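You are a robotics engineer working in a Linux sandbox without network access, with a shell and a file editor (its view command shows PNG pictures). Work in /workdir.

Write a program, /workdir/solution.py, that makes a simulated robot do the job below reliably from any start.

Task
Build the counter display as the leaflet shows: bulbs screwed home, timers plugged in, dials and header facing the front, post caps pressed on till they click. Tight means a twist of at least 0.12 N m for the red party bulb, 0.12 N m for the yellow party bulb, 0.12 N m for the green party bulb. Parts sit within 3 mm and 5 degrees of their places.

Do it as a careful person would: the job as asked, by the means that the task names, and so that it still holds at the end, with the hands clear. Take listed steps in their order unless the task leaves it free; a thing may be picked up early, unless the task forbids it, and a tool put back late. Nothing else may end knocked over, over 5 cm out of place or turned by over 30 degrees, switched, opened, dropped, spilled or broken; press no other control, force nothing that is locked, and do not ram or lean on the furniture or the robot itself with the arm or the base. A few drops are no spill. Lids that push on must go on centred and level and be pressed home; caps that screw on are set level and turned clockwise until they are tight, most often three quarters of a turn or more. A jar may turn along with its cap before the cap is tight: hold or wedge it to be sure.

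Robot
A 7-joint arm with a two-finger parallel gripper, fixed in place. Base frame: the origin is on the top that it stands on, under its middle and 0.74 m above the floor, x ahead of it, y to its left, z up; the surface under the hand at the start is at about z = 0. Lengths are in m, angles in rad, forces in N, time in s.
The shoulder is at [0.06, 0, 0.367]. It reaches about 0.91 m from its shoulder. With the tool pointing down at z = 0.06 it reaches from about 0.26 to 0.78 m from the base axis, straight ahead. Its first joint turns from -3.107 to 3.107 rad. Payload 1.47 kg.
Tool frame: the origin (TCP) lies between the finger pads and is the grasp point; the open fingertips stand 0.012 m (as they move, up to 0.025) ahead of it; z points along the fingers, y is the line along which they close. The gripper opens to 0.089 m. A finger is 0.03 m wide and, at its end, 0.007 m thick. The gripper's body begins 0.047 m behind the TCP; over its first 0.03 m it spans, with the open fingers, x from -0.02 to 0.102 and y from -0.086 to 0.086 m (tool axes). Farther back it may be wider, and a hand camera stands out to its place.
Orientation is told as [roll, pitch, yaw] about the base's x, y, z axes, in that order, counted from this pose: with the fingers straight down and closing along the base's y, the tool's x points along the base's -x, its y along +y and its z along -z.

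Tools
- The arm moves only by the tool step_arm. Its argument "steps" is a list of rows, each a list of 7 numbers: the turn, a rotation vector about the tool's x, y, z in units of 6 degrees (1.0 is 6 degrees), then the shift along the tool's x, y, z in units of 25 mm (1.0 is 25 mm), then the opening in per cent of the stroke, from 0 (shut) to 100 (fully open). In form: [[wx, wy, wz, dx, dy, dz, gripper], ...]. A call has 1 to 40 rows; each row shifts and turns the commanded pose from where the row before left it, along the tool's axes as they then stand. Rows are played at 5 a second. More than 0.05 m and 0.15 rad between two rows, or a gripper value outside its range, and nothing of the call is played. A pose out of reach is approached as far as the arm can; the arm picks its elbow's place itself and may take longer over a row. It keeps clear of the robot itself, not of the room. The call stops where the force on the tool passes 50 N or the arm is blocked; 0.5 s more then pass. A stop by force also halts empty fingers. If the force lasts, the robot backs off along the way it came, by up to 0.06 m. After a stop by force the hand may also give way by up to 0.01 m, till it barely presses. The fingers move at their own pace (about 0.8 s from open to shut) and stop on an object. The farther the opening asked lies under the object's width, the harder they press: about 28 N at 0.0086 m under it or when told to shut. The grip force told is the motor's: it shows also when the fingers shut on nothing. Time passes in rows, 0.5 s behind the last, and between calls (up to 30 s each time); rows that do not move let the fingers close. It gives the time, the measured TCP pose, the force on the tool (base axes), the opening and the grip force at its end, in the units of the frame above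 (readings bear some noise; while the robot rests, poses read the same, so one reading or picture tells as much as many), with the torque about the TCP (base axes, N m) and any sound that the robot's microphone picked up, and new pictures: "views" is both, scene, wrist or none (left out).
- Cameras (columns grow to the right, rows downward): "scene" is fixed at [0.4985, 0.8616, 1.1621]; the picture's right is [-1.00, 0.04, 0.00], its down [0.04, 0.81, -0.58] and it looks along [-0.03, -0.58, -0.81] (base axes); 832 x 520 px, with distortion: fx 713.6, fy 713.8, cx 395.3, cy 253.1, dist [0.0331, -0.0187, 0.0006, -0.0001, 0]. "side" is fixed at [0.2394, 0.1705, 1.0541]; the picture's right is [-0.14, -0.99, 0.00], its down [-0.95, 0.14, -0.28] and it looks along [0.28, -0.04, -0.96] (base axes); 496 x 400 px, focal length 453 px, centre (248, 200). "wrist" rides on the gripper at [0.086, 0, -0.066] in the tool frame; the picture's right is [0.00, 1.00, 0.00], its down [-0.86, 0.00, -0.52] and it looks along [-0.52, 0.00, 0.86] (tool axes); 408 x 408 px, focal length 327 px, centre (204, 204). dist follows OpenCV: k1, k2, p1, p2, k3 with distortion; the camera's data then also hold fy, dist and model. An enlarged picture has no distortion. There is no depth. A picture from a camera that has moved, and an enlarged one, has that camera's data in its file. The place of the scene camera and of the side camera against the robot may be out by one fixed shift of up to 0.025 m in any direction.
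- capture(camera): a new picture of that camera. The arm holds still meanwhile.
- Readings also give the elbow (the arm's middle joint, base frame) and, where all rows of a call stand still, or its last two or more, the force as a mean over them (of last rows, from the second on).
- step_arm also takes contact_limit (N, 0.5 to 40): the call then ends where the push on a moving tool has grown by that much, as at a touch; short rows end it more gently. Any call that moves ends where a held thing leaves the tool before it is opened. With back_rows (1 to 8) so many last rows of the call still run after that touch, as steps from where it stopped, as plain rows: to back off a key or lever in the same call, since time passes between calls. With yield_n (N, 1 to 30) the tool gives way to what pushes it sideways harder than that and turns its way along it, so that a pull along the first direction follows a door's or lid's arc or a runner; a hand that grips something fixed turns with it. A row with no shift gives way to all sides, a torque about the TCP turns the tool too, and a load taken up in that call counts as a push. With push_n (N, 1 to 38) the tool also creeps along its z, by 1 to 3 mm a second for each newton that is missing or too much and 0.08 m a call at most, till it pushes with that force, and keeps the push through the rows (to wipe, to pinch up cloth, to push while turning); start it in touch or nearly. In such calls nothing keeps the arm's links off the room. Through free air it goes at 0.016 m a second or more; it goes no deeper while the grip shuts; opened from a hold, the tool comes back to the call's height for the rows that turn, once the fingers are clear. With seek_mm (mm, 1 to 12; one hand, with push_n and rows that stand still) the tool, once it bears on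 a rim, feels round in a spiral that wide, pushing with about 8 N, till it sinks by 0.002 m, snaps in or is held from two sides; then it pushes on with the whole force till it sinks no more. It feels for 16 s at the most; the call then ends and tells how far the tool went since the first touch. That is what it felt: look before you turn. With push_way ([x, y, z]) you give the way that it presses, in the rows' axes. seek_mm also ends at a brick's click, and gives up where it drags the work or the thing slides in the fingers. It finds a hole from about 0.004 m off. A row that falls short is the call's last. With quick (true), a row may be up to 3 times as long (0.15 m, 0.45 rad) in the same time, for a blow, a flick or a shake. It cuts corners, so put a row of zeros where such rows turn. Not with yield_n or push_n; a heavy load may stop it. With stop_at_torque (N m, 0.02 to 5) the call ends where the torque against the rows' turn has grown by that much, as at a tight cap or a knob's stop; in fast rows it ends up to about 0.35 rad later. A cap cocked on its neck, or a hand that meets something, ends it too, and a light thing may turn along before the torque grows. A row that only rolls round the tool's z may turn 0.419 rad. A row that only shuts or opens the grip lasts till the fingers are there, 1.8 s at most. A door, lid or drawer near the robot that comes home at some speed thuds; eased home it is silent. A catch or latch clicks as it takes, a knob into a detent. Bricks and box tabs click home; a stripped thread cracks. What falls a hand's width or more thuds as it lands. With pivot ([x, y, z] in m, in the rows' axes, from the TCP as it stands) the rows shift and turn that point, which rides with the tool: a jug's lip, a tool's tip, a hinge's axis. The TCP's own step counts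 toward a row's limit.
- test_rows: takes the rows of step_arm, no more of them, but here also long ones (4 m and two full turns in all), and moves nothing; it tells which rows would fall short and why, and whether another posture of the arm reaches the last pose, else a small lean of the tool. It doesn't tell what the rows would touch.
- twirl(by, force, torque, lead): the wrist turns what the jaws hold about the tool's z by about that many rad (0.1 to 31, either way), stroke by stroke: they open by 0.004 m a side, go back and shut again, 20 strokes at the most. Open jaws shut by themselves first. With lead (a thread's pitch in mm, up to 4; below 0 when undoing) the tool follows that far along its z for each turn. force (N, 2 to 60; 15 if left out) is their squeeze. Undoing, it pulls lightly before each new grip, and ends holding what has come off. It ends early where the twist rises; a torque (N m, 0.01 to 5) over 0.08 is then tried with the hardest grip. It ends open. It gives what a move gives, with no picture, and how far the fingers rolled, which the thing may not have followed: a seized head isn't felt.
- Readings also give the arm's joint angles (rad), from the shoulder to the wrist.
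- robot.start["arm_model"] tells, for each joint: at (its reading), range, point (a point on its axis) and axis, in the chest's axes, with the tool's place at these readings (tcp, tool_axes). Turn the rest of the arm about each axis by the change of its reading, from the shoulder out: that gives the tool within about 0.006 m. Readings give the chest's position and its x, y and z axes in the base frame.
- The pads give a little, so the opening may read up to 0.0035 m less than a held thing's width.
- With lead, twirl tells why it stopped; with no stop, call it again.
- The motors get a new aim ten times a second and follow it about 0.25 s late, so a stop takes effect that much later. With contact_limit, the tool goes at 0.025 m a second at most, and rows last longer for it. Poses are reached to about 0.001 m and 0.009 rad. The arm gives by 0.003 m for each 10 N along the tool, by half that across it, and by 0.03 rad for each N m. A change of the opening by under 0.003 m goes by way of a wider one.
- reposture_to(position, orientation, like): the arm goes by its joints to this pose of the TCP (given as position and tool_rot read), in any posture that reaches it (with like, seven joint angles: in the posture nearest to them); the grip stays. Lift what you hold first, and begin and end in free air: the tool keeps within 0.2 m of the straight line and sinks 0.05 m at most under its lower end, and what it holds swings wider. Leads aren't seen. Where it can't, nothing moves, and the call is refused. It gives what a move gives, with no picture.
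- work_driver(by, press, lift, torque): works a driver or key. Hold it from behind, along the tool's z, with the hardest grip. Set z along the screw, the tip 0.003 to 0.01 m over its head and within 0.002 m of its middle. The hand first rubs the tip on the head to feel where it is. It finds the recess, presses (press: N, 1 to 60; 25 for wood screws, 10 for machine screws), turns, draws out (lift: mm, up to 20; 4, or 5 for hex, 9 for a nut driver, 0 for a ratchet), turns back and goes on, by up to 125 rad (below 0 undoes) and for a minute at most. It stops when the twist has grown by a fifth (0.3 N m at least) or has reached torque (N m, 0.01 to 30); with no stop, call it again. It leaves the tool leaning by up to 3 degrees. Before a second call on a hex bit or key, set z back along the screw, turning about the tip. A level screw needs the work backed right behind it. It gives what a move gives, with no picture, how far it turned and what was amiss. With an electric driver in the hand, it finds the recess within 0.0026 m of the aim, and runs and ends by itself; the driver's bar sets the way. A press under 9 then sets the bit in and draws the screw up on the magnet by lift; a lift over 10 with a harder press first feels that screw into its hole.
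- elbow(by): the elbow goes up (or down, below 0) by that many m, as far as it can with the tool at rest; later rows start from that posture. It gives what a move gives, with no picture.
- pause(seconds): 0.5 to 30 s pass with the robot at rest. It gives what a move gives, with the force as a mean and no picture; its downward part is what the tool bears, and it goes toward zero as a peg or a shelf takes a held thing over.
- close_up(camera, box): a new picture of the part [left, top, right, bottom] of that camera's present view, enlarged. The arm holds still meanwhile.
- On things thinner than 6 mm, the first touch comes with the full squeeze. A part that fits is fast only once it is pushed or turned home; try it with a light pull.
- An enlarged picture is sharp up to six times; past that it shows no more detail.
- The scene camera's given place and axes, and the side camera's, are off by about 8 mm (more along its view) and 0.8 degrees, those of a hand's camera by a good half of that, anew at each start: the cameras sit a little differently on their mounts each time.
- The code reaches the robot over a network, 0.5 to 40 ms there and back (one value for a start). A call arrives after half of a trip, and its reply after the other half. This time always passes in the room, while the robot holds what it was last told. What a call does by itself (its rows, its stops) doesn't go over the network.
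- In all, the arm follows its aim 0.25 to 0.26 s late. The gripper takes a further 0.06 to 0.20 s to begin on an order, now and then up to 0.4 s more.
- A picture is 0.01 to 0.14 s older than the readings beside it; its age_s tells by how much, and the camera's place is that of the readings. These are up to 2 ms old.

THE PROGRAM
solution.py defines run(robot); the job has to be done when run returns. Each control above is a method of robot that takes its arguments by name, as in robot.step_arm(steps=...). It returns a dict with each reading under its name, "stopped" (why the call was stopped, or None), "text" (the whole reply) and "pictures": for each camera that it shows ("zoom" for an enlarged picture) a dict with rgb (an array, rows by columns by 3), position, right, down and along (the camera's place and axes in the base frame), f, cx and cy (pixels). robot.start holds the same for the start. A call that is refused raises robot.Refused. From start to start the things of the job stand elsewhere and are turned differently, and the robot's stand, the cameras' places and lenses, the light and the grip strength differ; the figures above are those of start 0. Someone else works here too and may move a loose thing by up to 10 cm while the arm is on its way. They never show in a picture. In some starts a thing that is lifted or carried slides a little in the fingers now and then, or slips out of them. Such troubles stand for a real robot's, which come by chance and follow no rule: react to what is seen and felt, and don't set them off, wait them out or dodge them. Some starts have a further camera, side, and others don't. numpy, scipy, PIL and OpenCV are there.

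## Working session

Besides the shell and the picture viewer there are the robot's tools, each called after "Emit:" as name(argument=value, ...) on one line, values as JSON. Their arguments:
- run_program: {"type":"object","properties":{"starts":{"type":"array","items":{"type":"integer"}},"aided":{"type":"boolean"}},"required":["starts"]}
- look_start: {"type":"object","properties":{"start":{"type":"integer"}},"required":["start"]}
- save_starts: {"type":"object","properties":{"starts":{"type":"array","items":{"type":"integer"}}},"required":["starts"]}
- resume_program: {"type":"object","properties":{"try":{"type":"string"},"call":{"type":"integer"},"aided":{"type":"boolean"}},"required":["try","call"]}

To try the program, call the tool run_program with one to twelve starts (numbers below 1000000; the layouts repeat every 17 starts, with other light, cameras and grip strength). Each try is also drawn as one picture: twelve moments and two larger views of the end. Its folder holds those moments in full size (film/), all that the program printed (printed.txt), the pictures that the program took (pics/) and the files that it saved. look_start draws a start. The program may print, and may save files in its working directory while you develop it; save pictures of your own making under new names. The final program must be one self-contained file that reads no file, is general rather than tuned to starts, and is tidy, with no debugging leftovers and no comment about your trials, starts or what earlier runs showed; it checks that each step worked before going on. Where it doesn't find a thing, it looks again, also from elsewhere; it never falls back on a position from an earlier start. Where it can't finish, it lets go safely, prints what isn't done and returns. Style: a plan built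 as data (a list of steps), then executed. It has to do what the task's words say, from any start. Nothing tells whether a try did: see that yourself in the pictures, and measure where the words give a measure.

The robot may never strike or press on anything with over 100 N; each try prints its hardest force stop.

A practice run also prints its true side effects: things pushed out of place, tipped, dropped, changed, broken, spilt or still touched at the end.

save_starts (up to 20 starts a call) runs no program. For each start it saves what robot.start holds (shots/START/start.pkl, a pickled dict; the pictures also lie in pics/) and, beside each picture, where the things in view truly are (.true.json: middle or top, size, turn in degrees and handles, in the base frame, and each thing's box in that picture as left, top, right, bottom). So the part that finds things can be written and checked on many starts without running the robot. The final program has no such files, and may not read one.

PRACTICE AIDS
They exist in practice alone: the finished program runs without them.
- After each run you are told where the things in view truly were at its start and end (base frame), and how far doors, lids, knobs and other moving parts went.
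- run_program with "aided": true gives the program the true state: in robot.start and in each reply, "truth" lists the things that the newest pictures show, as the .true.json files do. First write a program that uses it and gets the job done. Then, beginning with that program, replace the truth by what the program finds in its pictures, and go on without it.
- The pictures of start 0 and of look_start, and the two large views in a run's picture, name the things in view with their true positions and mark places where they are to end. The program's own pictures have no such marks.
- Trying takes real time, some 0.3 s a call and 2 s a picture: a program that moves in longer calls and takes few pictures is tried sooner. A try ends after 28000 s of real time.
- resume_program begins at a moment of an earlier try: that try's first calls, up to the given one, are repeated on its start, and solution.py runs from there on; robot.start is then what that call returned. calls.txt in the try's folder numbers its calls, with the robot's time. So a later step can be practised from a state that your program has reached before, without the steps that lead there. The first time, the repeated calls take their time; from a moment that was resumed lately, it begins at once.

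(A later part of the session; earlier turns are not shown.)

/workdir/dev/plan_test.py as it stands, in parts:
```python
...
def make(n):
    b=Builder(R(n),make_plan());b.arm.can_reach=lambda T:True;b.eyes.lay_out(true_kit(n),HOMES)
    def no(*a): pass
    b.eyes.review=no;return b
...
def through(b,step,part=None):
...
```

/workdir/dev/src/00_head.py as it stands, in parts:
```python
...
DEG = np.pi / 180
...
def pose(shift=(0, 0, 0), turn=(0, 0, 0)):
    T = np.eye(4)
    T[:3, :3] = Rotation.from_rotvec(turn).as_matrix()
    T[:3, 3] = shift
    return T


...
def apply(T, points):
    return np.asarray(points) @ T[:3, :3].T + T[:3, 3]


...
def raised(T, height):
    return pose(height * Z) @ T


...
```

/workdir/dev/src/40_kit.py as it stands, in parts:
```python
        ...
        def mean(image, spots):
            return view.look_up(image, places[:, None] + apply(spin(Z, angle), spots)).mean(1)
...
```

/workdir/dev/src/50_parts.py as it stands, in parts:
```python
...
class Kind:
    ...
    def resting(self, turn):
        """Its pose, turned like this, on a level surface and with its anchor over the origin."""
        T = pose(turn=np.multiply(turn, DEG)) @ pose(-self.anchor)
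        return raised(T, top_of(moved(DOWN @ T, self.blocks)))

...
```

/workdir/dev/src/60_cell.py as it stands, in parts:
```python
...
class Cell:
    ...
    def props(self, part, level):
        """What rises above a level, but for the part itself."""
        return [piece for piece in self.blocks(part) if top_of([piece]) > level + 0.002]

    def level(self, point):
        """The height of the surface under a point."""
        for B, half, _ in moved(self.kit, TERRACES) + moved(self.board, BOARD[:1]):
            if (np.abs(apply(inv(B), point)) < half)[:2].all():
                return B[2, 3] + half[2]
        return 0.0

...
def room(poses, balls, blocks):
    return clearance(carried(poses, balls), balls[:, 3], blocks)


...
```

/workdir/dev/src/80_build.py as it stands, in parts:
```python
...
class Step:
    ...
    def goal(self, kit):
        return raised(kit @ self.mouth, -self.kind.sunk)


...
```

```bash
cd /workdir; cat dev/aid.py; cat dev/exp_drop2.py; cat dev/exp_see.py; cat dev/dump.py; ls dev
```

```text
import pickle,time,traceback
np.set_printoptions(suppress=True,precision=1,linewidth=170)
LAY=[(.4428,.0809,-135),(.4074,.0452,-135),(.256,.12,-90),(.256,.32,-90),(.256,-.18,-90),(.256,.02,-90)]
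NAMES={**{k:c+' party bulb' for c,k in BULBS.items()},**{k:c+' price ticket' for c,k in TICKETS.items()},TIMER:'dial timer',POST:'grooved post',HEADER:'header board',CAP:'post cap'}
MID={Bulb:.0392,Timer:.028,Ticket:.018,Post:.0885,Header:.065,Cap:.009}
MAXCALLS,MAXREAL=900,3600
class Runaway(Exception): pass
def ticket_no(tag):
    import os
    for i in range(99):
        try: os.mkdir('/tmp/var_%s_%d'%(tag,i));return i
        except FileExistsError: pass
class Spy:
    """Logs what truly happens."""
    def __init__(self,robot):
        self._r=robot;self.start=robot.start;self.Refused=robot.Refused;self.n=0;self.things=[dict(t) for t in robot.start.get('truth',[])];self.rel=None;self.time=0;self.builder=None;self.t0=time.time();self.pics=0
    def __getattr__(self,name):
        f=getattr(self._r,name)
        def call(**kw):
            if self.n>MAXCALLS or time.time()-self.t0>MAXREAL: raise Runaway()
            self.n+=1;self.pics+=name in('capture','close_up')
            try: r=f(**kw)
            except self.Refused as e: print('  ~refused',self.n,name,str(e)[:200]);raise
            self.watch(name,r);return r
        return call
    def kit(self,p): 
        K=self.builder.cell.board;return (1000*apply(inv(K),p)).round() if K is not None else p
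    def watch(self,name,r):
        self.time=r.get('time',self.time)
        if 'ft_torque' in r: self.last=r
        if r.get('heard'): print('  ~heard',self.n,name,r['heard'])
        if r.get('stopped') and 'as much as was asked' not in r['stopped'] and 'torque asked' not in r['stopped']: print('  ~stopped',self.n,name,r['stopped'][:150])
        if 'truth' not in r: return
        cell=self.builder.cell;arm=cell.arm
        tool=pose(r['position'], Rotation.from_euler('xyz', r['tool_rot']).as_rotvec()) @ DOWN if 'position' in r else arm.tool
        held=cell.held;used=set()
        if held is None: self.rel=None
        for t in r['truth']:
            same=[(norm(np.subtract(o['centre'],t['centre'])),i) for i,o in enumerate(self.things) if o['name']==t['name'] and i not in used]
            rel=apply(inv(tool),t['centre'])
            inhand=held is not None and NAMES[held.kind]==t['name'] and norm(rel-apply(cell.hold,MID[type(held.kind)]*Z))<0.035
            if inhand and self.rel is not None: i=self.rel[0]
            else:
                same=[x for x in same if self.rel is None or x[1]!=self.rel[0]] or same
                if not same or (min(same)[0]>0.03 and len([o for o in self.things if o['name']==t['name']])<sum(NAMES[k]==t['name'] for k,_ in HOMES)): self.things.append(dict(t));used.add(len(self.things)-1);continue
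                i=min(same)[1]
            used.add(i);o=self.things[i];d=norm(np.subtract(o['centre'],t['centre']))
            if inhand:
                if self.rel is None: self.rel=(i,rel)
                if norm(rel-self.rel[1])>0.0025: print('  ~slide',self.n,name,t['name'],(1000*(rel-self.rel[1])).round(1),'tilt',t['tilt']);self.rel=(i,rel)
            elif (d>0.0045 or abs(t['tilt']-o['tilt'])>3) and name!='twirl': print('  ~moved',self.n,name,'t=%.0f'%self.time,t['name'],self.kit(o['centre']),'->',self.kit(t['centre']),'yaw',o['yaw'],t['yaw'],'tilt',t['tilt'],'tcp',self.kit(tool[:3,3]))
            self.things[i]=dict(t)
    def off(self,part,goal):
        c=apply(goal,MID[type(part.kind)]*Z);t=min([t for t in self.things if t['name']==NAMES[part.kind]],key=lambda t:norm(c-t['centre']));return 1000*self.builder.cell.kit[:3,:3].T@(t['centre']-c)
    def err(self,part):
        c=apply(part.pose,MID[type(part.kind)]*Z);ts=[t for t in self.things if t['name']==NAMES[part.kind]]
        if not ts: return ''
        t=min(ts,key=lambda t:norm(c-t['centre']));yaw=np.arctan2(part.pose[1,0],part.pose[0,0])
        per=2*np.pi/len(part.kind.alike);dy=(yaw-t['yaw']*DEG+per/2)%per-per/2
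        return 'err %s yaw %s tilt %.1f/%d'%(1000*self.builder.cell.kit[:3,:3].T@(c-t['centre']),'-' if isinstance(part.kind,Bulb) else round(dy/DEG),tilt_of(part.pose)/DEG,t['tilt'])
def wrap_method(cls,name,after):
    f=getattr(cls,name)
    def g(self,*a,**k):
        r=f(self,*a,**k);after(self,r,*a);return r
    setattr(cls,name,g)
SPY=None;LAST={};DUMP=[]
_fit=fit
def fit(*a,**k):
    LAST['fit']=r=_fit(*a,**k);return r
_View=View.__init__
def _vi(self,picture,*a):
    _View(self,picture,*a);self.n=SPY.n if SPY else 0;self.picture=picture
View.__init__=_vi
def dump(tag,eyes,views,part):
    cell=eyes.cell;ix=lambda p:None if p is None else cell.parts.index(p)
    pickle.dump(dict(tag=tag,views=[(v.picture,v.fingers) for v in views],mount=eyes.mount,balance=eyes.balance,kit=cell.kit,board=cell.board,poses=[p.pose for p in cell.parts],fitted=[p.fitted for p in cell.parts],seen=[p.seen for p in cell.parts],part=ix(part),held=ix(cell.held),hold=cell.hold,tool=cell.arm.tool,gap=cell.arm.gap,camera=cell.arm.camera,truth=[dict(t) for t in SPY.things]),open('d%04d_%s%s.pkl'%(views[0].n,tag,'' if part is None else ix(part)),'wb'))
_track=Eyes.track
def track(self,part,view):
    dump('spot',self,[view],part);r=_track(self,part,view);q=settle([view],part.kind,part.pose,0)[1]
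    print(' spot',view.n,NAMES[part.kind],r,SPY.err(part),'sup %.2f n %d'%(q.support,q.count));return r
Eyes.track=track
_spot=Eyes.spot
def spot(self,part,view,tried):
    t=time.process_time();r=_spot(self,part,view,tried);print(' find',view.n,NAMES[part.kind],r,SPY.err(part),'cpu %.1f'%(time.process_time()-t));return r
Eyes.spot=spot
_study=Eyes.study
def study(self,part,centre):
    n=SPY.n;t=time.process_time();r=_study(self,part,centre);vs=[v for v in DUMP if v.n>n];vs and dump('study',self,vs,part);q=settle(vs,part.kind,part.pose,0)[1]
    print(' study',n,'-',SPY.n,NAMES[part.kind],r,'at',SPY.kit(centre),'views',len(vs),SPY.err(part),'sup %.2f n %d'%(q.support,q.count),'cpu %.0f'%(time.process_time()-t));return r
Eyes.study=study
_view=Eyes.view
def view_(self,box=None):
    v=_view(self,box);DUMP.append(v);del DUMP[:-4];return v
Eyes.view=view_
_ch=Eyes.check_hold
def ch(self,r,*a):
    h=self.cell.hold;_ch(self,r,*a);cell=self.cell;h2=cell.hold;cell.hold=h;dump('hold',self,[v for v in DUMP if v.n>=r.n],cell.held);cell.hold=h2
    cell.held.pose=self.arm.tool@cell.hold
    print(' hold',r.n,'foot shift',1000*(cell.hold-h)[:3,3],'turn',turn_of(cell.hold@inv(h))/DEG,SPY.err(cell.held),'sup %.2f n %d'%(LAST['fit'].support,LAST['fit'].count));return r
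Eyes.check_hold=ch
_cp=Eyes.check_plinth
def cp(self,view):
    k=self.cell.kit;r=_cp(self,view);d=1000*(inv(k)@self.cell.kit)[:2,3]
    if norm(d)>0.5 or LAST['fit'].support<0.5: print('  plinth',d,'sup %.2f n %d'%(LAST['fit'].support,LAST['fit'].count))
    return r
Eyes.check_plinth=cp
wrap_method(Builder,'choose',lambda s,r,step:print(' choose',SPY.n,'' if r[0].kind is step.kind else 'CLEAR '+NAMES[r[0].kind],'lean %d seat %d roll %d w %d'%(round(tilt_of(r[1].on(r[0].pose)@DOWN)/DEG),round(tilt_of(r[1].tool@DOWN)/DEG),round(r[1].tip/DEG),1000*r[1].width),'' if r[2] is None else 'stopover %s tilt %d'%(SPY.kit(r[2][:3,3]),tilt_of(r[2])/DEG)))
wrap_method(Builder,'push_in',lambda s,r,step,mouth:print(' sunk',SPY.n,'%.1f of %.1f'%(1000*s.sunk(mouth),1000*step.kind.depth)))
_play=Arm.play
def play(self,rows,**k):
    r=_play(self,rows,**k)
    if k.get('stop_at_torque')==0.2: print(' stroke' if r else ' tight',SPY.n,'twist %.2f'%self.torque[2],'F',self.force,'gap %.1f'%(1000*self.gap),'q7 %.2f'%self.q[6],'tcp',1000*apply(inv(SPY.builder.cell.kit),self.tool[:3,3]),[t['centre'][2] for t in SPY.things if 'bulb' in t['name'] and norm(t['centre']-self.tool[:3,3])<.04])
    return r
Arm.play=play
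_mis=misplacement
_insp=Eyes.inspect
def insp(self,part,goal):
    n=SPY.n;r=_insp(self,part,goal);vs=[v for v in DUMP if v.n>n];dump('confirm',self,vs,part);print(' confirm',SPY.n,r,'views',len(vs),'%.2f'%LAST.pop('mis',9),SPY.err(part),'true off',SPY.off(part,goal),'sup %.2f n %d'%(LAST['fit'].support,LAST['fit'].count));return r
Eyes.inspect=insp
def misplacement(*a):
    LAST['mis']=r=_mis(*a);return r
_put=Builder.put
def put(self,*a,**k):
    r=_put(self,*a,**k)
    if not r: print('  touch',SPY.n,'foot',1000*apply(inv(self.cell.kit),(self.arm.tool@self.cell.hold)[:3,3]),'goal',1000*apply(inv(self.cell.kit),a[-1][:3,3]),'F',self.cell.kit[:3,:3].T@self.arm.force,'M',100*self.cell.kit[:3,:3].T@SPY.last['ft_torque'],'T' if 'torque' in str(self.arm.stopped) else '')
    return r
Builder.put=put
wrap_method(Eyes,'align',lambda s,r,views:len(views)==6 and print(' align',len(views),'sup %.2f n %d'%(r.support,r.count),'kit',1000*s.cell.kit[:2,3],'%.2f'%(np.arctan2(s.cell.kit[1,0],s.cell.kit[0,0])/DEG),'mount',1000*s.mount[:3,3],1000*turn_of(s.mount)))
def setup(robot):
    global SPY
    SPY=Spy(robot);SPY.builder=b=Builder(SPY,make_plan());return b
_perform=Builder.perform
def perform(self,step,tries=10):
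    if ONLY and not any(w in step.title for w in ONLY): return True
    print('==',step.title,'call',SPY.n,'t=%.0f'%SPY.time)
    return _perform(self,step,tries)
_lo=Builder.look_over
def look_over(self):
    print('== look over call',SPY.n)
    if not ONLY: _lo(self)
Builder.look_over=look_over
Builder.perform=perform
def verdict(plan,builder):
    P=[t for t in SPY.things if t['name']=='display plinth']
    if not P: return ''
    K=pose((*P[0]['centre'][:2],0),P[0]['yaw']*DEG*Z);out=[];worst=(0,'')
    for s in plan:
        if ONLY and not any(w in s.title for w in ONLY): continue
        G=s.goal(K);c=apply(G,MID[type(s.kind)]*Z);ts=[t for t in SPY.things if t['name']==NAMES[s.kind]]
        if not ts: out.append(s.title+' unseen');continue
        t=min(ts,key=lambda t:norm(c-t['centre']));d=1000*K[:3,:3].T@(t['centre']-c);per=2*np.pi/len(s.kind.alike)
        dy=0 if isinstance(s.kind,Bulb) else ((t['yaw']*DEG-azimuth(G[:,0])+per/2)%per-per/2)/DEG
        worst=max(worst,(round(float(norm(d)),1),s.title.split('the ')[1]))
        if norm(d)>2.4 or abs(dy)>3 or t['tilt']>3 or d[2]>1.2: out.append('%s %s yaw %d tilt %d'%(s.title,d,dy,t['tilt']))
    return 'plinth moved %s worst %s %s'%(1000*(inv(builder.cell.board)@builder.cell.kit)[:2,3],worst,out)
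def run(robot):
    builder=setup(robot);plan=builder.plan;bad=[]
    try:
        build(builder)
        builder.stand_back()
    except Exception as e: traceback.print_exc(file=__import__('sys').stdout,limit=-3);bad.append(repr(e))
    print(' '*2900+verdict(plan,builder),'NOT DONE',[s.title for s in plan if s.state!='done' and (not ONLY or any(w in s.title for w in ONLY))],bad,'calls',SPY.n,'real',round(time.time()-SPY.t0),'cpu',round(time.process_time()),'pics',SPY.pics)
ONLY=()
RNG=np.random.default_rng();PENDING=[];LEFT=[];MAXCALLS=1500;MAXREAL=1700
CHANCE={Bulb:.4,Timer:.4,Ticket:.45,Post:.5,Header:0,Cap:.5}
_take=Builder.take
def take(self,part,grip):
    LEFT.clear();_take(self,part,grip)
    if PENDING:
        step=PENDING.pop();LEFT[:]=[RNG.uniform(0,.08+norm((step.goal(self.cell.kit)-self.arm.tool)[:2,3]))]
Builder.take=take
_play2=Arm.play
def play2(self,rows,**k):
    if LEFT and self.width and not k:
        s=np.cumsum([.025*norm(r[3:6]) for r in rows]);i=int(np.searchsorted(s,LEFT[0]))
        if i>=len(rows): LEFT[0]-=s[-1]
        else:
            LEFT.clear();w=min(100,100*(self.gap+.010)/STROKE);i=max(i-1,0)
            rows=rows[:i]+[r[:6]+[w] for r in (rows[i:]+self.still(3))[:3]];width=self.width;self.width=0
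            _play2(self,rows);print('DROP',SPY.n,'at',SPY.kit((self.tool@SPY.builder.cell.hold)[:3,3]))
            _play2(self,[r[:6]+[w] for r in self.still(2)]);_play2(self,self.still());raise Lost('by hand')
    return _play2(self,rows,**k)
Arm.play=play2
_perf=Builder.perform
def perform(self,step,*a):
    first=not hasattr(step,'tried');step.tried=1;LEFT.clear()
    PENDING[:]=[step]*int(first and RNG.uniform()<CHANCE[type(step.kind)]);r=_perf(self,step,*a)
    return r or not (first or isinstance(step.kind,(Post,Header)))
Builder.perform=perform
import base64
ST=pickle.loads(base64.b64decode('gASVKwsAAAAAAAB9lCiMBW1vdW50lIwWbnVtcHkuX2NvcmUubXVsdGlhcnJheZSMDF9yZWNvbnN0cnVjdJSTlIwFbnVtcHmUjAduZGFycmF5lJOUSwCFlEMBYpSHlFKUKEsBSwRLBIaUaAWMBWR0eXBllJOUjAJmOJSJiIeUUpQoSwOMATyUTk5OSv////9K/////0sAdJRiiUOAERWU38//7z+A+fnMqKJ6PwYHt8yxIV+/iyho1u4bXT8l8qwnRp96v9pT6qvQ/+8/c+J5q9vbWz9XYJSL3y81v0KRXD7kT18/lWkyHeWnW79xn7Qu+f/vPy73gthpo1S/AAAAAAAAAAAAAAAAAAAAAAAAAAAAAAAAAAAAAAAA8D+UdJRijAdiYWxhbmNllGgEaAdLAIWUaAmHlFKUKEsBSwOFlGgOjAJmNJSJiIeUUpQoSwNoEk5OTkr/////Sv////9LAHSUYolDDB7Pgj/DAn0/+4x9P5R0lGKMA2tpdJRoBGgHSwCFlGgJh5RSlChLAUsESwSGlGgRiUOAkZTSmcR8Yb+RtMM4+//vP4rpDhbFRcA+2pPVw+Rg0D+rBMM4+//vv7W61JjEfGG/ZeOXEFknz74i4p8irfu+PxzgrOZvHs++LxY2B8lWwL4ry/7////vP0W82PkgBOC+AAAAAAAAAAAAAAAAAAAAAAAAAAAAAAAAAAAAAAAA8D+UdJRijAVib2FyZJRoJIwFcG9zZXOUXZQoaARoB0sAhZRoCYeUUpQoSwFLBEsEhpRoEYlDgOAoJEDIs+I/6qDNKX1Pzj8agv6S5tXov9H8zEz/BNs/GRQO8jj36b/XP3vODXLFP7I1qEvi6uG/Dk/nyPvyxL+3heFeg/Rkv/6vG63En+4/yeQrnnSQ0j8dSOcSLvarPwAAAAAAAAAAAAAAAAAAAAAAAAAAAAAAAAAAAAAAAPA/lHSUYmgEaAdLAIWUaAmHlFKUKEsBSwRLBIaUaBGJQ4CZAN+ZxHxhvwf2wzj7/+8/kWhVQnbiir4OWlZntx3OP272wzj7/++/f+nfmcR8Yb/mTVakk1aBvgosIVEtx7+/HMUaL0Jlgb53zjKm+NiKPv3+/////+8/HLuI6v9jgj8AAAAAAAAAAAAAAAAAAAAAAAAAAAAAAAAAAAAAAADwP5R0lGJoBGgHSwCFlGgJh5RSlChLAUsESwSGlGgRiUOADQjgmcR8Yb+L9sM4+//vP2qmxxBpbXu+AlkByvfU1D8C9cM4+//vv9Hm3pnEfGG/iLswhyQAlT7rVXDSs8u/v89cWSBi/JQ+Jo1DzEybez4V/v/////vP1Ae7fiSboI/AAAAAAAAAAAAAAAAAAAAAAAAAAAAAAAAAAAAAAAA8D+UdJRiaARoB0sAhZRoCYeUUpQoSwFLBEsEhpRoEYlDgHAHn2sM/HA/FN4FFcn/7z+Ej1OFREt4v5iW+iUdUNE//z7/Ktb/77+TyoqPSt5wP4f9H7CNnXO/jkCMZv2tzr+6ViU8z4Nzv+YCkFH3X3g/y2NWEMP/7z/keBWXuySHPwAAAAAAAAAAAAAAAAAAAAAAAAAAAAAAAAAAAAAAAPA/lHSUYmgEaAdLAIWUaAmHlFKUKEsBSwRLBIaUaBGJQ4DiFzBqlobmPzEOmZKIuuY/AAAAAAAAAACHSP6RmUrZPzEOmZKIuua/4hcwapaG5j8AAAAAAAAAAPa/usLiP9C/AAAAAAAAAAAAAAAAAAAAAAAAAAAAAPA/Fd9YOIRqgj8AAAAAAAAAAAAAAAAAAAAAAAAAA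AAAAAAAAAAAAADwP5R0lGJoBGgHSwCFlGgJh5RSlChLAUsESwSGlGgRiUOAkA5u6cfJkr+7CBdexPvvPw8tcahsBpu/hrtBtYzm1z+spwDtnv7vv1ltKQmVyZK/Y4fsgtXAMT8Pd1IcI3DXP8qQ47V0+iu/jjbPBpAGmz/LAKVwJf3vPy58qTYPd4I/AAAAAAAAAAAAAAAAAAAAAAAAAAAAAAAAAAAAAAAA8D+UdJRiaARoB0sAhZRoCYeUUpQoSwFLBEsEhpRoEYlDgDAGvXLunHy/KytEfU//7z/C1GFJ+2OGv3kVaPjxWdw/64pc1Mz/778AYPawz5x8vyR2CogKhAk/C/EKIzN51z/x2hfc1g39vsa21hwFZIY//4fYqIL/7z+SuQ8QqGKCPwAAAAAAAAAAAAAAAAAAAAAAAAAAAAAAAAAAAAAAAPA/lHSUYmgEaAdLAIWUaAmHlFKUKEsBSwRLBIaUaBGJQ4AKHDs9jpR8P3tglnHM/+8/li/SV1m1Rj8F3c5i40vTPy29gfLM/++/SHIePY6UfD9bOQ62Nk3EPtxGOJemcdc/30+usx1DxL57+dZgWbVGv06jFH///+8/stX4f3R0gj8AAAAAAAAAAAAAAAAAAAAAAAAAAAAAAAAAAAAAAADwP5R0lGJoBGgHSwCFlGgJh5RSlChLAUsESwSGlGgRiUOANNtkmv3RZL81pGv05f/vPyo2vb1Vj3G/eyS1XLdg0j9S4/DJ5f/vv+L5/BKa+GS/7rM/uzGXcb+DhkGz3KHcP8QRBWulonG/WUmjbdWDcT/ICXBj2f/vPyCyfJLOboI/AAAAAAAAAAAAAAAAAAAAAAAAAAAAAAAAAAAAAAAA8D+UdJRiaARoB0sAhZRoCYeUUpQoSwFLBEsEhpRoEYlDgJEJKOaFelu/na8WVev/7z8EtYy9TNZwv0YLaA85y9g/6klUjPT/77958NOxh6tbv7Zi1t0zRWe/Cjkt5gad3D9qUpzns1Nnv+vcx9dH0XA/zW0d0uX/7z+A5CK9FWyCPwAAAAAAAAAAAAAAAAAAAAAAAAAAAAAAAAAAAAAAAPA/lHSUYmgEaAdLAIWUaAmHlFKUKEsBSwRLBIaUaBGJQ4Abrf19/f/vP68Y6MFrVlm//Eg6CJcC4L6o7iFNljjWP0RZKh3qVVk/+oZWv7H/7z/8sBMW+2eBv/C31CdGlOA/+MD7KXbJ9T7VDzwj+GeBPzodPUG0/+8/yM0Pm41vgj8AAAAAAAAAAAAAAAAAAAAAAAAAAAAAAAAAAAAAAADwP5R0lGJoBGgHSwCFlGgJh5RSlChLAUsESwSGlGgRiUOAZYp3aBMDdr8AqXu34f/vP+O8mqtIwqs+iALmKKn1yj+FsHu34f/vv3/ffmgTA3a/CmFdC8rboD7nUUPCs7DbP4RNIZHqAaE+Fh0W8/yqq76E7//////vP3FbB88sbII/AAAAAAAAAAAAAAAAAAAAAAAAAAAAAAAAAAAAAAAA8D+UdJRiaARoB0sAhZRoCYeUUpQoSwFLBEsEhpRoEYlDgIt2cZwsze8/2S/cevx4vL8AAAAAAAAAANPRM2eXWco/2S/cevx4vD+LdnGcLM3vPwAAAAAAAAAAlHm1JxYM2D8AAAAAAAAAAAAAAAAAAAAAAAAAAAAA8D8S31g4hGqCPwAAAAAAAAAAAAAAAAAAAAAAAAAAAAAAAAAAAAAAAPA/lHSUYmWMBmZpdHRlZJRdlCiJiYmJiYmJiYmJiYmJZYwEc2VlbpRdlCiIiIiIiIiIiIiIiIiIZYwEaGVsZJRLAIwEaG9sZJRoBGgHSwCFlGgJh5RSlChLAUsESwSGlGgRiUOAE56NlmzQwb8F4YWVmYfSP+LdLuLOTe6/q0pVODJWez96lDCpRrDvP5xnECBb1aQ/k25jwycJwb8Gh2UNvCpKP+TdLuLOTW48Itt7bgya7r/G1YPPN7bSv0D7Dww01Zo/AAAAAAAAAAAAAAAAAAAAAAAAAAAAAAAAAAAAAAAA8D+UdJRidS4='))
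def run(robot):
    b=setup(robot);cell=b.cell;arm=b.arm;print(robot.start['text'][:500]);print(arm.chain.low,arm.chain.high)
    cell.kit,cell.board=ST['kit'],ST['board'];b.eyes.mount,b.eyes.balance=ST['mount'],ST['balance']
    cell.parts=[Part(k,T,se,fi) for (k,_),T,fi,se in zip(HOMES,ST['poses'],ST['fitted'],ST['seen'])]
    part=cell.parts[0];arm.opening=0;cell.carry(part,ST['hold']);b.grip=[g for g in part.kind.grips if g.width<.02][0];arm.width=b.grip.width
    print('tcp kit',SPY.kit(arm.tool[:3,3]))
    _g=Arm.glide
    def glide(self,*goals,**k):
        print('GLIDE from',SPY.kit(self.tool[:3,3]),(self.q*100).round())
        for g in goals: print('   ',SPY.kit(g[:3,3]),(turn_of(g@DOWN)/DEG).round())
        _g(self,*goals,**k)
    Arm.glide=glide
    rest=[r for r in b.resting_places(part)][0]
    T=[s@rest[1] for s in rest[2]]
    T=[t for t in T if norm(SPY.kit(t[:3,3])[:2]-(-167,113))<8];print(len(T))
    try: b.set_down(T[0])
    except Trouble as e: print(e)
from util import *
class FakeArm: pass
def load(f):
    d=pickle.load(open(f,'rb'));cell=Cell.__new__(Cell);cell.kit,cell.board=d['kit'],d['board']
    cell.parts=[Part(k,T,se,fi) for (k,_),T,fi,se in zip(HOMES,d['poses'],d['fitted'],d.get('seen',[True]*13))]
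    cell.held=None if d['held'] is None else cell.parts[d['held']];cell.hold=d['hold'];cell.arm=FakeArm();cell.arm.tool=d['tool'];cell.arm.gap=d["gap"];cell.arm.camera=inv(d["tool"])@camera_pose(d["views"][-1][0])
    eyes=Eyes(cell);eyes.mount,eyes.balance=d['mount'],d['balance'];part=None if d['part'] is None else cell.parts[d['part']];views=[]
    for pic,fingers in d['views']:
        v=View(pic,eyes.mount,eyes.balance);v.fingers=fingers;views.append(eyes.focus(v,part))
    return d,eyes,views,part
NAMES={**{k:c+' party bulb' for c,k in BULBS.items()},**{k:c+' price ticket' for c,k in TICKETS.items()},TIMER:'dial timer',POST:'grooved post',HEADER:'header board',CAP:'post cap'}
MID={Bulb:.0392,Timer:.028,Ticket:.018,Post:.0885,Header:.065,Cap:.009}
def truth(d,part,T=None):
    T=part.pose if T is None else T;c=apply(T,MID[type(part.kind)]*Z)
    t=min([t for t in d['truth'] if t['name']==NAMES[part.kind]],key=lambda t:norm(c-t['centre']))
    return t,pose(t['centre'],t['yaw']*DEG*Z)@pose(-MID[type(part.kind)]*Z)
def err(d,part,T=None):
    T=part.pose if T is None else T;t,G=truth(d,part,T);c=apply(T,MID[type(part.kind)]*Z)
    return 'err(own) %s turn %s tilt/%d'%(1000*G[:3,:3].T@(c-t['centre']),turn_of(inv(G)@T)/DEG,t['tilt'])
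aid.py
bak
brief.py
build.sh
dump.py
e1.py
e10.py
e2.py
e20.py
e3.py
e4.py
e5.py
e6.py
e7.py
e8.py
e9.py
ed.py
exp_b.py
exp_drop.py
exp_drop2.py
exp_edge.py
exp_face.py
exp_hand.py
exp_hdr.py
exp_look.py
exp_neck.py
exp_see.py
exp_slot.py
kin0.py
lib0.py
mont.py
plan_map.py
plan_roll.py
plan_test.py
plan_test2.py
plan_test3.py
shapefit.py
show.py
spots.py
src
src_v1
src_v3a
t_bias.py
t_bulb.py
t_cam.py
t_cap.py
t_clutter.py
t_diag.py
t_groove.py
t_hand.py
t_list.py
t_pic.py
t_prof.py
t_prof2.py
t_reg.py
t_show.py
t_show2.py
t_sieve.py
t_study.py
t_tmp.py
t_true.py
t_way.py
t_way2.py
t_way3.py
t_why.py
util.py
vis0.py
zoom.py
```

```bash
cd /workdir/dev; cat plan_test.py plan_map.py util.py ed.py; cat src/10_kin.py | sed -n 1,95p
```

```text
from util import *
class R:
    def __init__(s,n): s.start=pickle.load(open(f'/workdir/shots/{n}/start.pkl','rb'))
def make(n):
    b=Builder(R(n),make_plan());b.arm.can_reach=lambda T:True;b.eyes.lay_out(true_kit(n),HOMES)
    def no(*a): pass
    b.eyes.review=no;return b
def desc(b,r):
    p,g,s=r;return 'lean %d seat %d w%d d%.0f%s'%(round(tilt_of(g.on(p.pose)@DOWN)/DEG),round(tilt_of(g.tool@DOWN)/DEG),1000*g.width,g.cost*10,'' if s is None else ' STOP %s %s tilt %d'%(type(p.kind).__name__,(1000*apply(inv(b.cell.kit),s[:3,3])[:2]).round(),tilt_of(s)/DEG))
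def through(b,step,part=None):
    out=[]
    for k in range(6):
        t=time.time()
        try: r=b.choose(step)
        except Trouble as e: out.append('FAIL');break
        out.append(desc(b,r)+' (%.0fs)'%(time.time()-t))
        if r[2] is None: break
        r[0].pose=r[2]
    else: out.append('LOOP')
    return out,r[0] if 'FAIL' not in out else None
if __name__=='__main__':
  for n in map(int,sys.argv[1:]):
    b=make(n);print('layout',n,end=': ')
    for step in b.plan:
        out,p=through(b,step);print(step.title.split()[-1],*out,end=' | ')
        if p: p.pose=step.goal(b.cell.kit);p.fitted=True
        if step.finish=='screw_home':
            globe=apply(raised(step.goal(b.cell.kit),.006),step.kind.anchor);o=azimuth(globe-b.arm.chain.shoulder)
            T=np.array([hand_pose(globe,o+s) for s in (1.5,0,-1.5,-2)]);q,ok=b.arm.chain.solve(T)
            print('screw',ok.all(),'%.0f'%(1000*room(T,hand_balls(.056),b.cell.blocks(p)).min()),len(b.cell.exits(raised(T[0],.06),q[0],hand_balls(.056),b.cell.blocks())),end=' | ')
    print()
"""map of where a lying part can be recovered from: plan_map.py STEP LAYOUT"""
from plan_test import *
i=int(sys.argv[1]);rng=np.random.default_rng(0)
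for n in map(int,sys.argv[2:]):
    b=make(n);plan=b.plan;print('layout',n)
    for s,p in zip(plan[:i],b.cell.parts): p.pose=s.goal(b.cell.kit);p.fitted=True;s.state='done'
    step=plan[i];p=b.cell.parts[i];keep=[q.pose for q in b.cell.parts]
    for y in np.arange(-.07,-.2,-.02):
        row=''
        for x in np.arange(.08,.46,.04):
            for q,T in zip(b.cell.parts,keep): q.pose=T
            at=apply(b.cell.kit,(x,y,0));lev=b.cell.level(at)
            for _ in range(30):
                p.pose=pose((*at[:2],lev),rng.uniform(0,7)*Z)@step.kind.rests[1][1]
                if room(p.pose[None],p.kind.balls,b.cell.props(p,lev))[0]>0: break
            else: row+=' #';continue
            step.part=p;r=through(b,step)[0];row+=' X' if 'FAIL' in r or 'LOOP' in r else ' %d'%len(r)
        print('%4d'%round(1000*y),row,flush=True)
import sys,pickle,time,json,glob; sys.path.insert(0,'/workdir')
from solution import *
from PIL import Image
np.set_printoptions(suppress=True,precision=2,linewidth=170)
def draw(view,items,k=1,gamma=.7):
    im=cv2.resize((255*(view.rgb.clip(0,255)/255)**gamma).astype('uint8'),None,fx=k,fy=k,interpolation=cv2.INTER_CUBIC)
    for outline,T in items:
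        E=outline(apply(inv(T),view.pose[:3,3]));P=apply(T,E[:,:3])
        for (x,y),v in zip(view.project(P),view.sees(P)):
            if abs(x)<5000 and abs(y)<5000: cv2.circle(im,(int(((x+.5)*k-.5)*16),int(((y+.5)*k-.5)*16)),14,(255,0,255) if v else (0,200,255),-1,cv2.LINE_AA,4)
    return im
def tile(ims,cols,out='/tmp/m.png'):
    h=max(i.shape[0] for i in ims);w=max(i.shape[1] for i in ims);M=np.zeros((h*((len(ims)+cols-1)//cols),w*cols,3),'uint8')
    for n,i in enumerate(ims): M[n//cols*h:n//cols*h+i.shape[0],n%cols*w:n%cols*w+i.shape[1]]=i
    Image.fromarray(M).save(out)
LAYOUT={**{s:(.4428,.0809,-135) for s in(0,1,5,8,9,16)},**{s:(.4074,.0452,-135) for s in(6,10,11)},**{s:(.256,.12,-90) for s in(2,4)},**{s:(.256,.32,-90) for s in(3,12,13,15)},7:(.256,-.18,-90),14:(.256,.02,-90)}
def true_kit(s):
    x,y,a=LAYOUT[s%17];return pose((x,y,0),a*DEG*Z)
def draw_match(view,kind,T,size=400):
    seen=inv(view.pose)@T;P,found,N,good=match_edges(view,kind.outline,seen,.0005);at=view.pixels(apply(seen,P));miss=((at-found)*N).sum(1)
    k=4;im=draw(view,[],k)
    for p,g,m in zip(at,good,miss): cv2.circle(im,tuple(np.rint((p+.5)*k-.5).astype(int).tolist()),3,(0,255,0) if g and abs(m)<1 else (255,0,0) if not g else (0,80,255),-1)
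    c=(at.max(0)+at.min(0))/2;h=np.ptp(at,axis=0).max()*.55+8;x,y=np.clip((c-h)*k,0,None).astype(int)
    return cv2.resize(im[y:y+int(2*h*k),x:x+int(2*h*k)],(size,size),interpolation=cv2.INTER_AREA)
def sub(f,a,b,n=1):
    f={'0':'00_head','1':'10_kin','2':'20_arm','3':'30_vision','4':'40_kit','5':'50_parts','6':'60_cell','7':'70_eyes','8':'80_build','9':'90_main'}.get(f,f)
    f='/workdir/dev/aid.py' if f=='aid' else '/workdir/dev/src/%s.py'%f
    s=open(f).read(); assert a in s,(f,a); open(f,'w').write(s.replace(a,b,n))
def cut(f,a,b,new):
    """replace from a up to (not including) b"""
    f={'0':'00_head','1':'10_kin','2':'20_arm','3':'30_vision','4':'40_kit','5':'50_parts','6':'60_cell','7':'70_eyes','8':'80_build','9':'90_main'}.get(f,f)
    f='/workdir/dev/aid.py' if f=='aid' else '/workdir/dev/src/%s.py'%f
    s=open(f).read(); i=s.index(a); j=s.index(b,i) if b else len(s); open(f,'w').write(s[:i]+new+s[j:])
# ---------------------------------------------------------------- the robot's body and what it must keep clear of

STROKE = 0.089
CAMERA_IN_TOOL = pose((0.0863, 0, -0.0668)) @ spin(Y, -31.12 * DEG) @ spin(Z, np.pi / 2)


def tip_reach(gap):
    """How far the fingertips stand ahead of the tool's origin at this opening."""
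    return np.sqrt(0.055 ** 2 - (gap / 2 - 0.009) ** 2) - 0.030


def grid(xs, ys, zs, radius):
    return [(*centre, radius) for centre in itertools.product(xs, ys, zs)]


def finger_balls(gap):
    """The pads, the ribs on their backs, the two pivots and the knuckle of either finger."""
    tip, half = tip_reach(gap), gap / 2
    knuckle = np.arcsin((half - 0.009) / 0.055) + 27 * DEG
    parts = (((-0.012, -0.004, 0.004, 0.012), half + 0.004, tip - np.arange(0.004, 0.04, 0.007), 0.004),
             ((-0.003, 0.003), half + 0.0105, tip - np.arange(0.012, 0.04, 0.007), 0.0035),
             ((-0.007, 0.007), half + 0.011, [tip - 0.046], 0.009),
             ((-0.004, 0.004), half + 0.025, [tip - 0.061], 0.011),
             ((-0.002, 0.002), 0.035 + 0.048 * np.sin(knuckle), [0.048 * np.cos(knuckle) - 0.091], 0.009),
             ((0,), 0.035 + 0.03 * np.sin(knuckle + 0.1), [0.03 * np.cos(knuckle + 0.1) - 0.091], 0.011))
    return np.array([ball for xs, out, zs, radius in parts for ball in grid(xs, (-out, out), zs, radius)])


PALM_BALLS = np.array(
    grid((-0.016, 0.0225), np.linspace(-0.044, 0.044, 9), (-0.052,), 0.006)
    + grid((0.004,), (-0.03, -0.01, 0.01, 0.03), (-0.074,), 0.027)
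    + grid((0.002,), (-0.025, 0, 0.025), (-0.095, -0.122), 0.033)
    + grid((-0.040,), (-0.008, 0.008), (-0.085, -0.105), 0.019)
    + [(0.093, 0, -0.079, 0.022), (0.072, 0, -0.102, 0.010), (0.056, 0, -0.114, 0.010), (0, -0.05, -0.15, 0.014),
       (0, 0, -0.160, 0.045), (0, 0, -0.200, 0.047), (0, 0, -0.247, 0.055)])


def hand_balls(gap):
    """The hand as balls (x, y, z, radius) in the tool frame."""
    return np.vstack([finger_balls(gap), PALM_BALLS])


def finger_blocks(gap):
    """The fingers as they hide things from the hand camera."""
    tip = tip_reach(gap)
    return [block((0, side * (gap / 2 + out), tip - back), half) for side in (-1, 1) for out, back, half in (
        (0.004, 0.020, (0.0165, 0.0045, 0.021)), (0.012, 0.040, (0.012, 0.009, 0.017)),
        (0.030, 0.070, (0.018, 0.026, 0.020)))]


def block(centre, half, rounding=0.0):
    """A box with rounded edges; `half` does not include the rounding."""
    return pose(centre), np.array(half, float), rounding


def moved(T, blocks):
    return [(T @ B, half, rounding) for B, half, rounding in blocks]


def top_of(blocks):
    return max(B[2, 3] + np.abs(B[2, :3]) @ half + rounding for B, half, rounding in blocks)


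def distances(points, B, half, rounding):
    """How far points are outside a block."""
    x, y, z = np.moveaxis(np.abs((points - B[:3, 3]) @ B[:3, :3]) - half, -1, 0)
    outside = np.sqrt(np.maximum(x, 0) ** 2 + np.maximum(y, 0) ** 2 + np.maximum(z, 0) ** 2)
    return outside + np.minimum(np.maximum(np.maximum(x, y), z), 0) - rounding


def clearance(centres, radii, blocks):
    """The least gap to the blocks for each of n sets of balls (n, k, 3)."""
    least = np.ones(len(centres))
    if len(centres):
        middles = centres.mean(0)
        spans = norm(centres - middles, axis=2).max(0) + radii
        bounds = [(distances(middles, *piece) - spans, piece) for piece in blocks]
        for bound, piece in sorted(bounds, key=lambda pair: pair[0].min()):
            near = bound < least.max()
            if near.any():
                least = np.minimum(least, (distances(centres[:, near], *piece) - radii[near]).min(1))
    return least


def carried(poses, balls):
    return balls[:, :3] @ poses[:, :3, :3].transpose(0, 2, 1) + poses[:, None, :3, 3]


TABLE = block((0, 0, -0.1), (2, 2, 0.1))
STAND = [block((0, 0.047, 0.085), (0.14, 0.173, 0.015)), block((-0.11, 0.175, 0.7), (0, 0, 0.6), 0.04),
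         block((0.06, 0, 0.23), (0, 0, 0.13), 0.06), block((0, 0, 0), (0, 0, 0), 0.11)]


class Chain:
    """Kinematics of the arm, for many postures at a time."""
```

```bash
cd /workdir/dev; cat > plan_mc.py <<'E'
"""plan_mc.py STEP REST N x0 x1 y0 y1 LAYOUTS: random lying poses; prints those without a way"""
from plan_test import *
i,ri,N=map(int,sys.argv[1:4]);x0,x1,y0,y1=np.array(sys.argv[4:8],float)/1000
for n in map(int,sys.argv[8:]):
    rng=np.random.default_rng(n);b=make(n);plan=b.plan;t0=time.time()
    for s,p in zip(plan[:i],b.cell.parts): p.pose=s.goal(b.cell.kit);p.fitted=True;s.state='done'
    step=plan[i];p=b.cell.parts[i];keep=[q.pose for q in b.cell.parts];bad=[];lens=[]
    for k in range(N):
        for q,T in zip(b.cell.parts,keep): q.pose=T
        while True:
            x,y,a=rng.uniform(x0,x1),rng.uniform(y0,y1),rng.uniform(0,360);at=apply(b.cell.kit,(x,y,0));lev=b.cell.level(at)
            rest=step.kind.rests[ri][1] if ri>=0 else step.kind.resting({-1:(0,180,0),-2:(0,90,0)}[ri])
            p.pose=raised(b.cell.kit@pose((x,y,0),a*DEG*Z),lev)@rest
            if room(p.pose[None],p.kind.balls,b.cell.props(p,lev))[0]>0: break
        step.part=p;r=through(b,step)[0];lens.append(len(r))
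        if 'FAIL' in r or 'LOOP' in r: bad.append('(%d,%d,%d°%s)'%(1000*x,1000*y,a%180,'' if len(r)==1 else ' after %d'%len(r)))
    print('layout',n,'bad',len(bad),'of',N,*bad,'moves %.1f'%np.mean(lens),'%.0fs'%(time.time()-t0),flush=True)
E
export OMP_NUM_THREADS=1; (timeout 280 python plan_mc.py 6 1 25 -180 100 -85 85 0 2 3 > /tmp/a.txt &  timeout 280 python plan_mc.py 6 1 25 -180 100 -85 85 6 7 14 > /tmp/b.txt; wait); cat /tmp/a.txt /tmp/b.txt
```

```text
layout 0 bad 2 of 25 (81,53,0°) (-89,50,81°) moves 1.8 27s
layout 2 bad 5 of 25 (34,-15,70°) (-26,-35,37°) (25,-39,4°) (-92,38,38°) (-154,39,38°) moves 2.5 69s
layout 3 bad 3 of 25 (-27,35,18°) (85,58,87°) (-36,-27,156°) moves 1.7 26s
layout 6 bad 6 of 25 (-29,-26,132°) (74,45,12°) (36,-26,152°) (36,-21,163°) (-62,-28,16°) (-5,57,37°) moves 1.7 27s
layout 7 bad 6 of 25 (-48,-33,100°) (48,39,40°) (75,51,135°) (-171,-81,90°) (61,50,46°) (-152,38,99°) moves 2.4 66s
layout 14 bad 7 of 25 (-19,41,22°) (79,42,171°) (32,-28,109°) (22,-39,165°) (-152,-82,51°) (-64,48,24°) (79,39,162°) moves 2.3 49s
```

```bash
cd /workdir; ls runs/052_start221/ | grep -E "d03[89]|d040"; sed -n '395,404p' runs/052_start221/calls.txt | cut -c1-150; ls runs/052_start235/ | grep -E "d03[01]"; sed -n '308,314p' runs/052_start235/calls.txt | cut -c1-150; grep -n "no way to take" -B4 runs/052_start235/printed.txt | head -8 | cut -c1-200; grep -n "no way to take" -B4 runs/052_start221/printed.txt | head -8 | cut -c1-200;  grep -n "no way to take" -B4 runs/052_start227/printed.txt | head -8 | cut -c1-200; grep -n "no way to take" -B4 runs/052_start225/printed.txt | head -8 | cut -c1-200; sed -n 40,99p dev/src/00_head.py
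```

```text
d0382_spot6.pkl
d0391_spot6.pkl
d0394_study6.pkl
d0399_spot6.pkl
d0401_spot6.pkl
d0403_spot6.pkl
d0405_spot7.pkl
395 681.0 s reposture_to
396 681.0 s capture
397 686.0 s step_arm
398 687.7 s reposture_to
399 687.7 s capture
400 689.4 s step_arm
401 689.4 s capture
402 691.1 s step_arm
403 691.1 s capture
404 693.3 s reposture_to
d0303_spot5.pkl
d0305_study5.pkl
d0311_spot12.pkl
d0311_spot5.pkl
d0313_spot5.pkl
d0315_study5.pkl
d0319_spot12.pkl
d0319_spot5.pkl
308 522.4 s capture
309 527.6 s step_arm
310 530.3 s reposture_to
311 530.4 s capture
312 532.9 s reposture_to
313 532.9 s capture
314 536.5 s reposture_to
123- find 311 red price ticket False err [-0.8  0.   0.7] yaw 0 tilt 90.1/90 cpu 0.1
124- spot 313 red price ticket False err [-0.8  0.   0.7] yaw 0 tilt 90.1/90 sup 0.41 n 25
125- study 313 - 317 red price ticket True at [-180.  -96.   35.] views 2 err [-0.8  0.2  0. ] yaw 0 tilt 89.5/90 sup 0.91 n 116 cpu 4
126- find 313 red price ticket True err [-0.8  0.2  0. ] yaw 0 tilt 89.5/90 cpu 4.0
127:slot in the red ticket: there is no way to take hold of it
--
131- find 319 red price ticket False err [-0.8  0.2  0. ] yaw 0 tilt 89.5/90 cpu 0.1
132- spot 321 red price ticket False err [-0.8  0.2  0. ] yaw 0 tilt 89.5/90 sup 0.41 n 25
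152- spot 391 yellow price ticket False err [-19.   -6.8  15.6] yaw 26 tilt 12.3/90 sup 0.12 n 10
153- study 391 - 396 yellow price ticket True at [-26. -33.  35.] views 2 err [-0.5 -0.4 -0.5] yaw 0 tilt 90.0/90 sup 0.76 n 91 cpu 4
154- find 391 yellow price ticket True err [-0.5 -0.4 -0.5] yaw 0 tilt 90.0/90 cpu 4.0
155- spot 399 yellow price ticket True err [ 0.  -0.  -0.5] yaw 0 tilt 90.0/90 sup 0.95 n 58
156:slot in the yellow ticket: there is no way to take hold of it
157- spot 401 yellow price ticket True err [-0.5 -0.1 -0.5] yaw 0 tilt 90.0/90 sup 0.89 n 54
158:slot in the yellow ticket: there is no way to take hold of it
159- spot 403 yellow price ticket True err [-0.4  0.  -0.5] yaw 0 tilt 90.0/90 sup 0.93 n 57
60- spot 142 green party bulb False err [ 4.7 43.  13.2] yaw - tilt 0.2/107 sup 0.04 n 2
61- study 142 - 146 green party bulb True at [ 83. -49.  35.] views 2 err [-0.2 -0.3 -0.5] yaw - tilt 107.4/107 sup 0.85 n 167 cpu 3
62- find 142 green party bulb True err [-0.2 -0.3 -0.5] yaw - tilt 107.4/107 cpu 2.8
63- spot 148 green party bulb True err [-0.4  0.1 -0.5] yaw - tilt 107.4/107 sup 0.91 n 92
64:screw in the green bulb: there is no way to take hold of it
65- spot 150 green party bulb True err [-0.4 -0.2 -0.4] yaw - tilt 107.4/107 sup 0.92 n 93
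66:screw in the green bulb: there is no way to take hold of it
67- spot 152 green party bulb True err [-0.4 -0.3 -0.4] yaw - tilt 107.4/107 sup 0.92 n 93
104- spot 270 red price ticket False err [-40.2 -18.6  -0.4] yaw -177 tilt 12.7/180 sup 0.14 n 10
105- study 270 - 276 red price ticket True at [-44. -17.  35.] views 2 err [0.5 0.6 0.6] yaw -1 tilt 179.7/180 sup 0.99 n 135 cpu 3
106- find 270 red price ticket True err [0.5 0.6 0.6] yaw -1 tilt 179.7/180 cpu 3.1
107- spot 278 red price ticket True err [0.6 0.6 0.6] yaw -1 tilt 179.7/180 sup 0.90 n 52
108:slot in the red ticket: there is no way to take hold of it
109- spot 280 red price ticket True err [0.9 0.5 0.6] yaw 0 tilt 179.7/180 sup 0.88 n 51
110:slot in the red ticket: there is no way to take hold of it
111- spot 282 red price ticket True err [0.6 0.6 0.6] yaw 0 tilt 179.7/180 sup 1.00 n 58


def spin(axis, angle):
    return pose(turn=np.multiply(axis, angle))


def turn_of(T):
    return Rotation.from_matrix(T[..., :3, :3]).as_rotvec()


def apply(T, points):
    return np.asarray(points) @ T[:3, :3].T + T[:3, 3]


def unit(v):
    return v / np.maximum(norm(v, axis=-1, keepdims=True), 1e-12)


def raised(T, height):
    return pose(height * Z) @ T


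def between(A, B, share):
    T = A @ pose(turn=share * turn_of(inv(A) @ B))
    T[:3, 3] = A[:3, 3] + share * (B[:3, 3] - A[:3, 3])
    return T


def apart(A, B):
    """Distance and angle between two poses."""
    return norm(A[:3, 3] - B[:3, 3]), norm(turn_of(inv(A) @ B))


def is_near(A, B, distance, angle):
    return np.less(apart(A, B), (distance, angle)).all()


def tilt_of(T):
    return np.arccos(np.clip(T[..., 2, 2], -1, 1))


def azimuth(v):
    return np.arctan2(v[1], v[0])


def wrap(angle):
    return (angle + np.pi) % (2 * np.pi) - np.pi


DOWN = spin(Y, np.pi)


def hand_pose(at, side, lean=0.0):
    """Fingers down at a point, the camera towards the azimuth `side`.

    A positive lean turns the hand about its closing line so that the camera rises.
    """
    return pose(at, (side + np.pi) * Z) @ DOWN @ spin(Y, lean)
```

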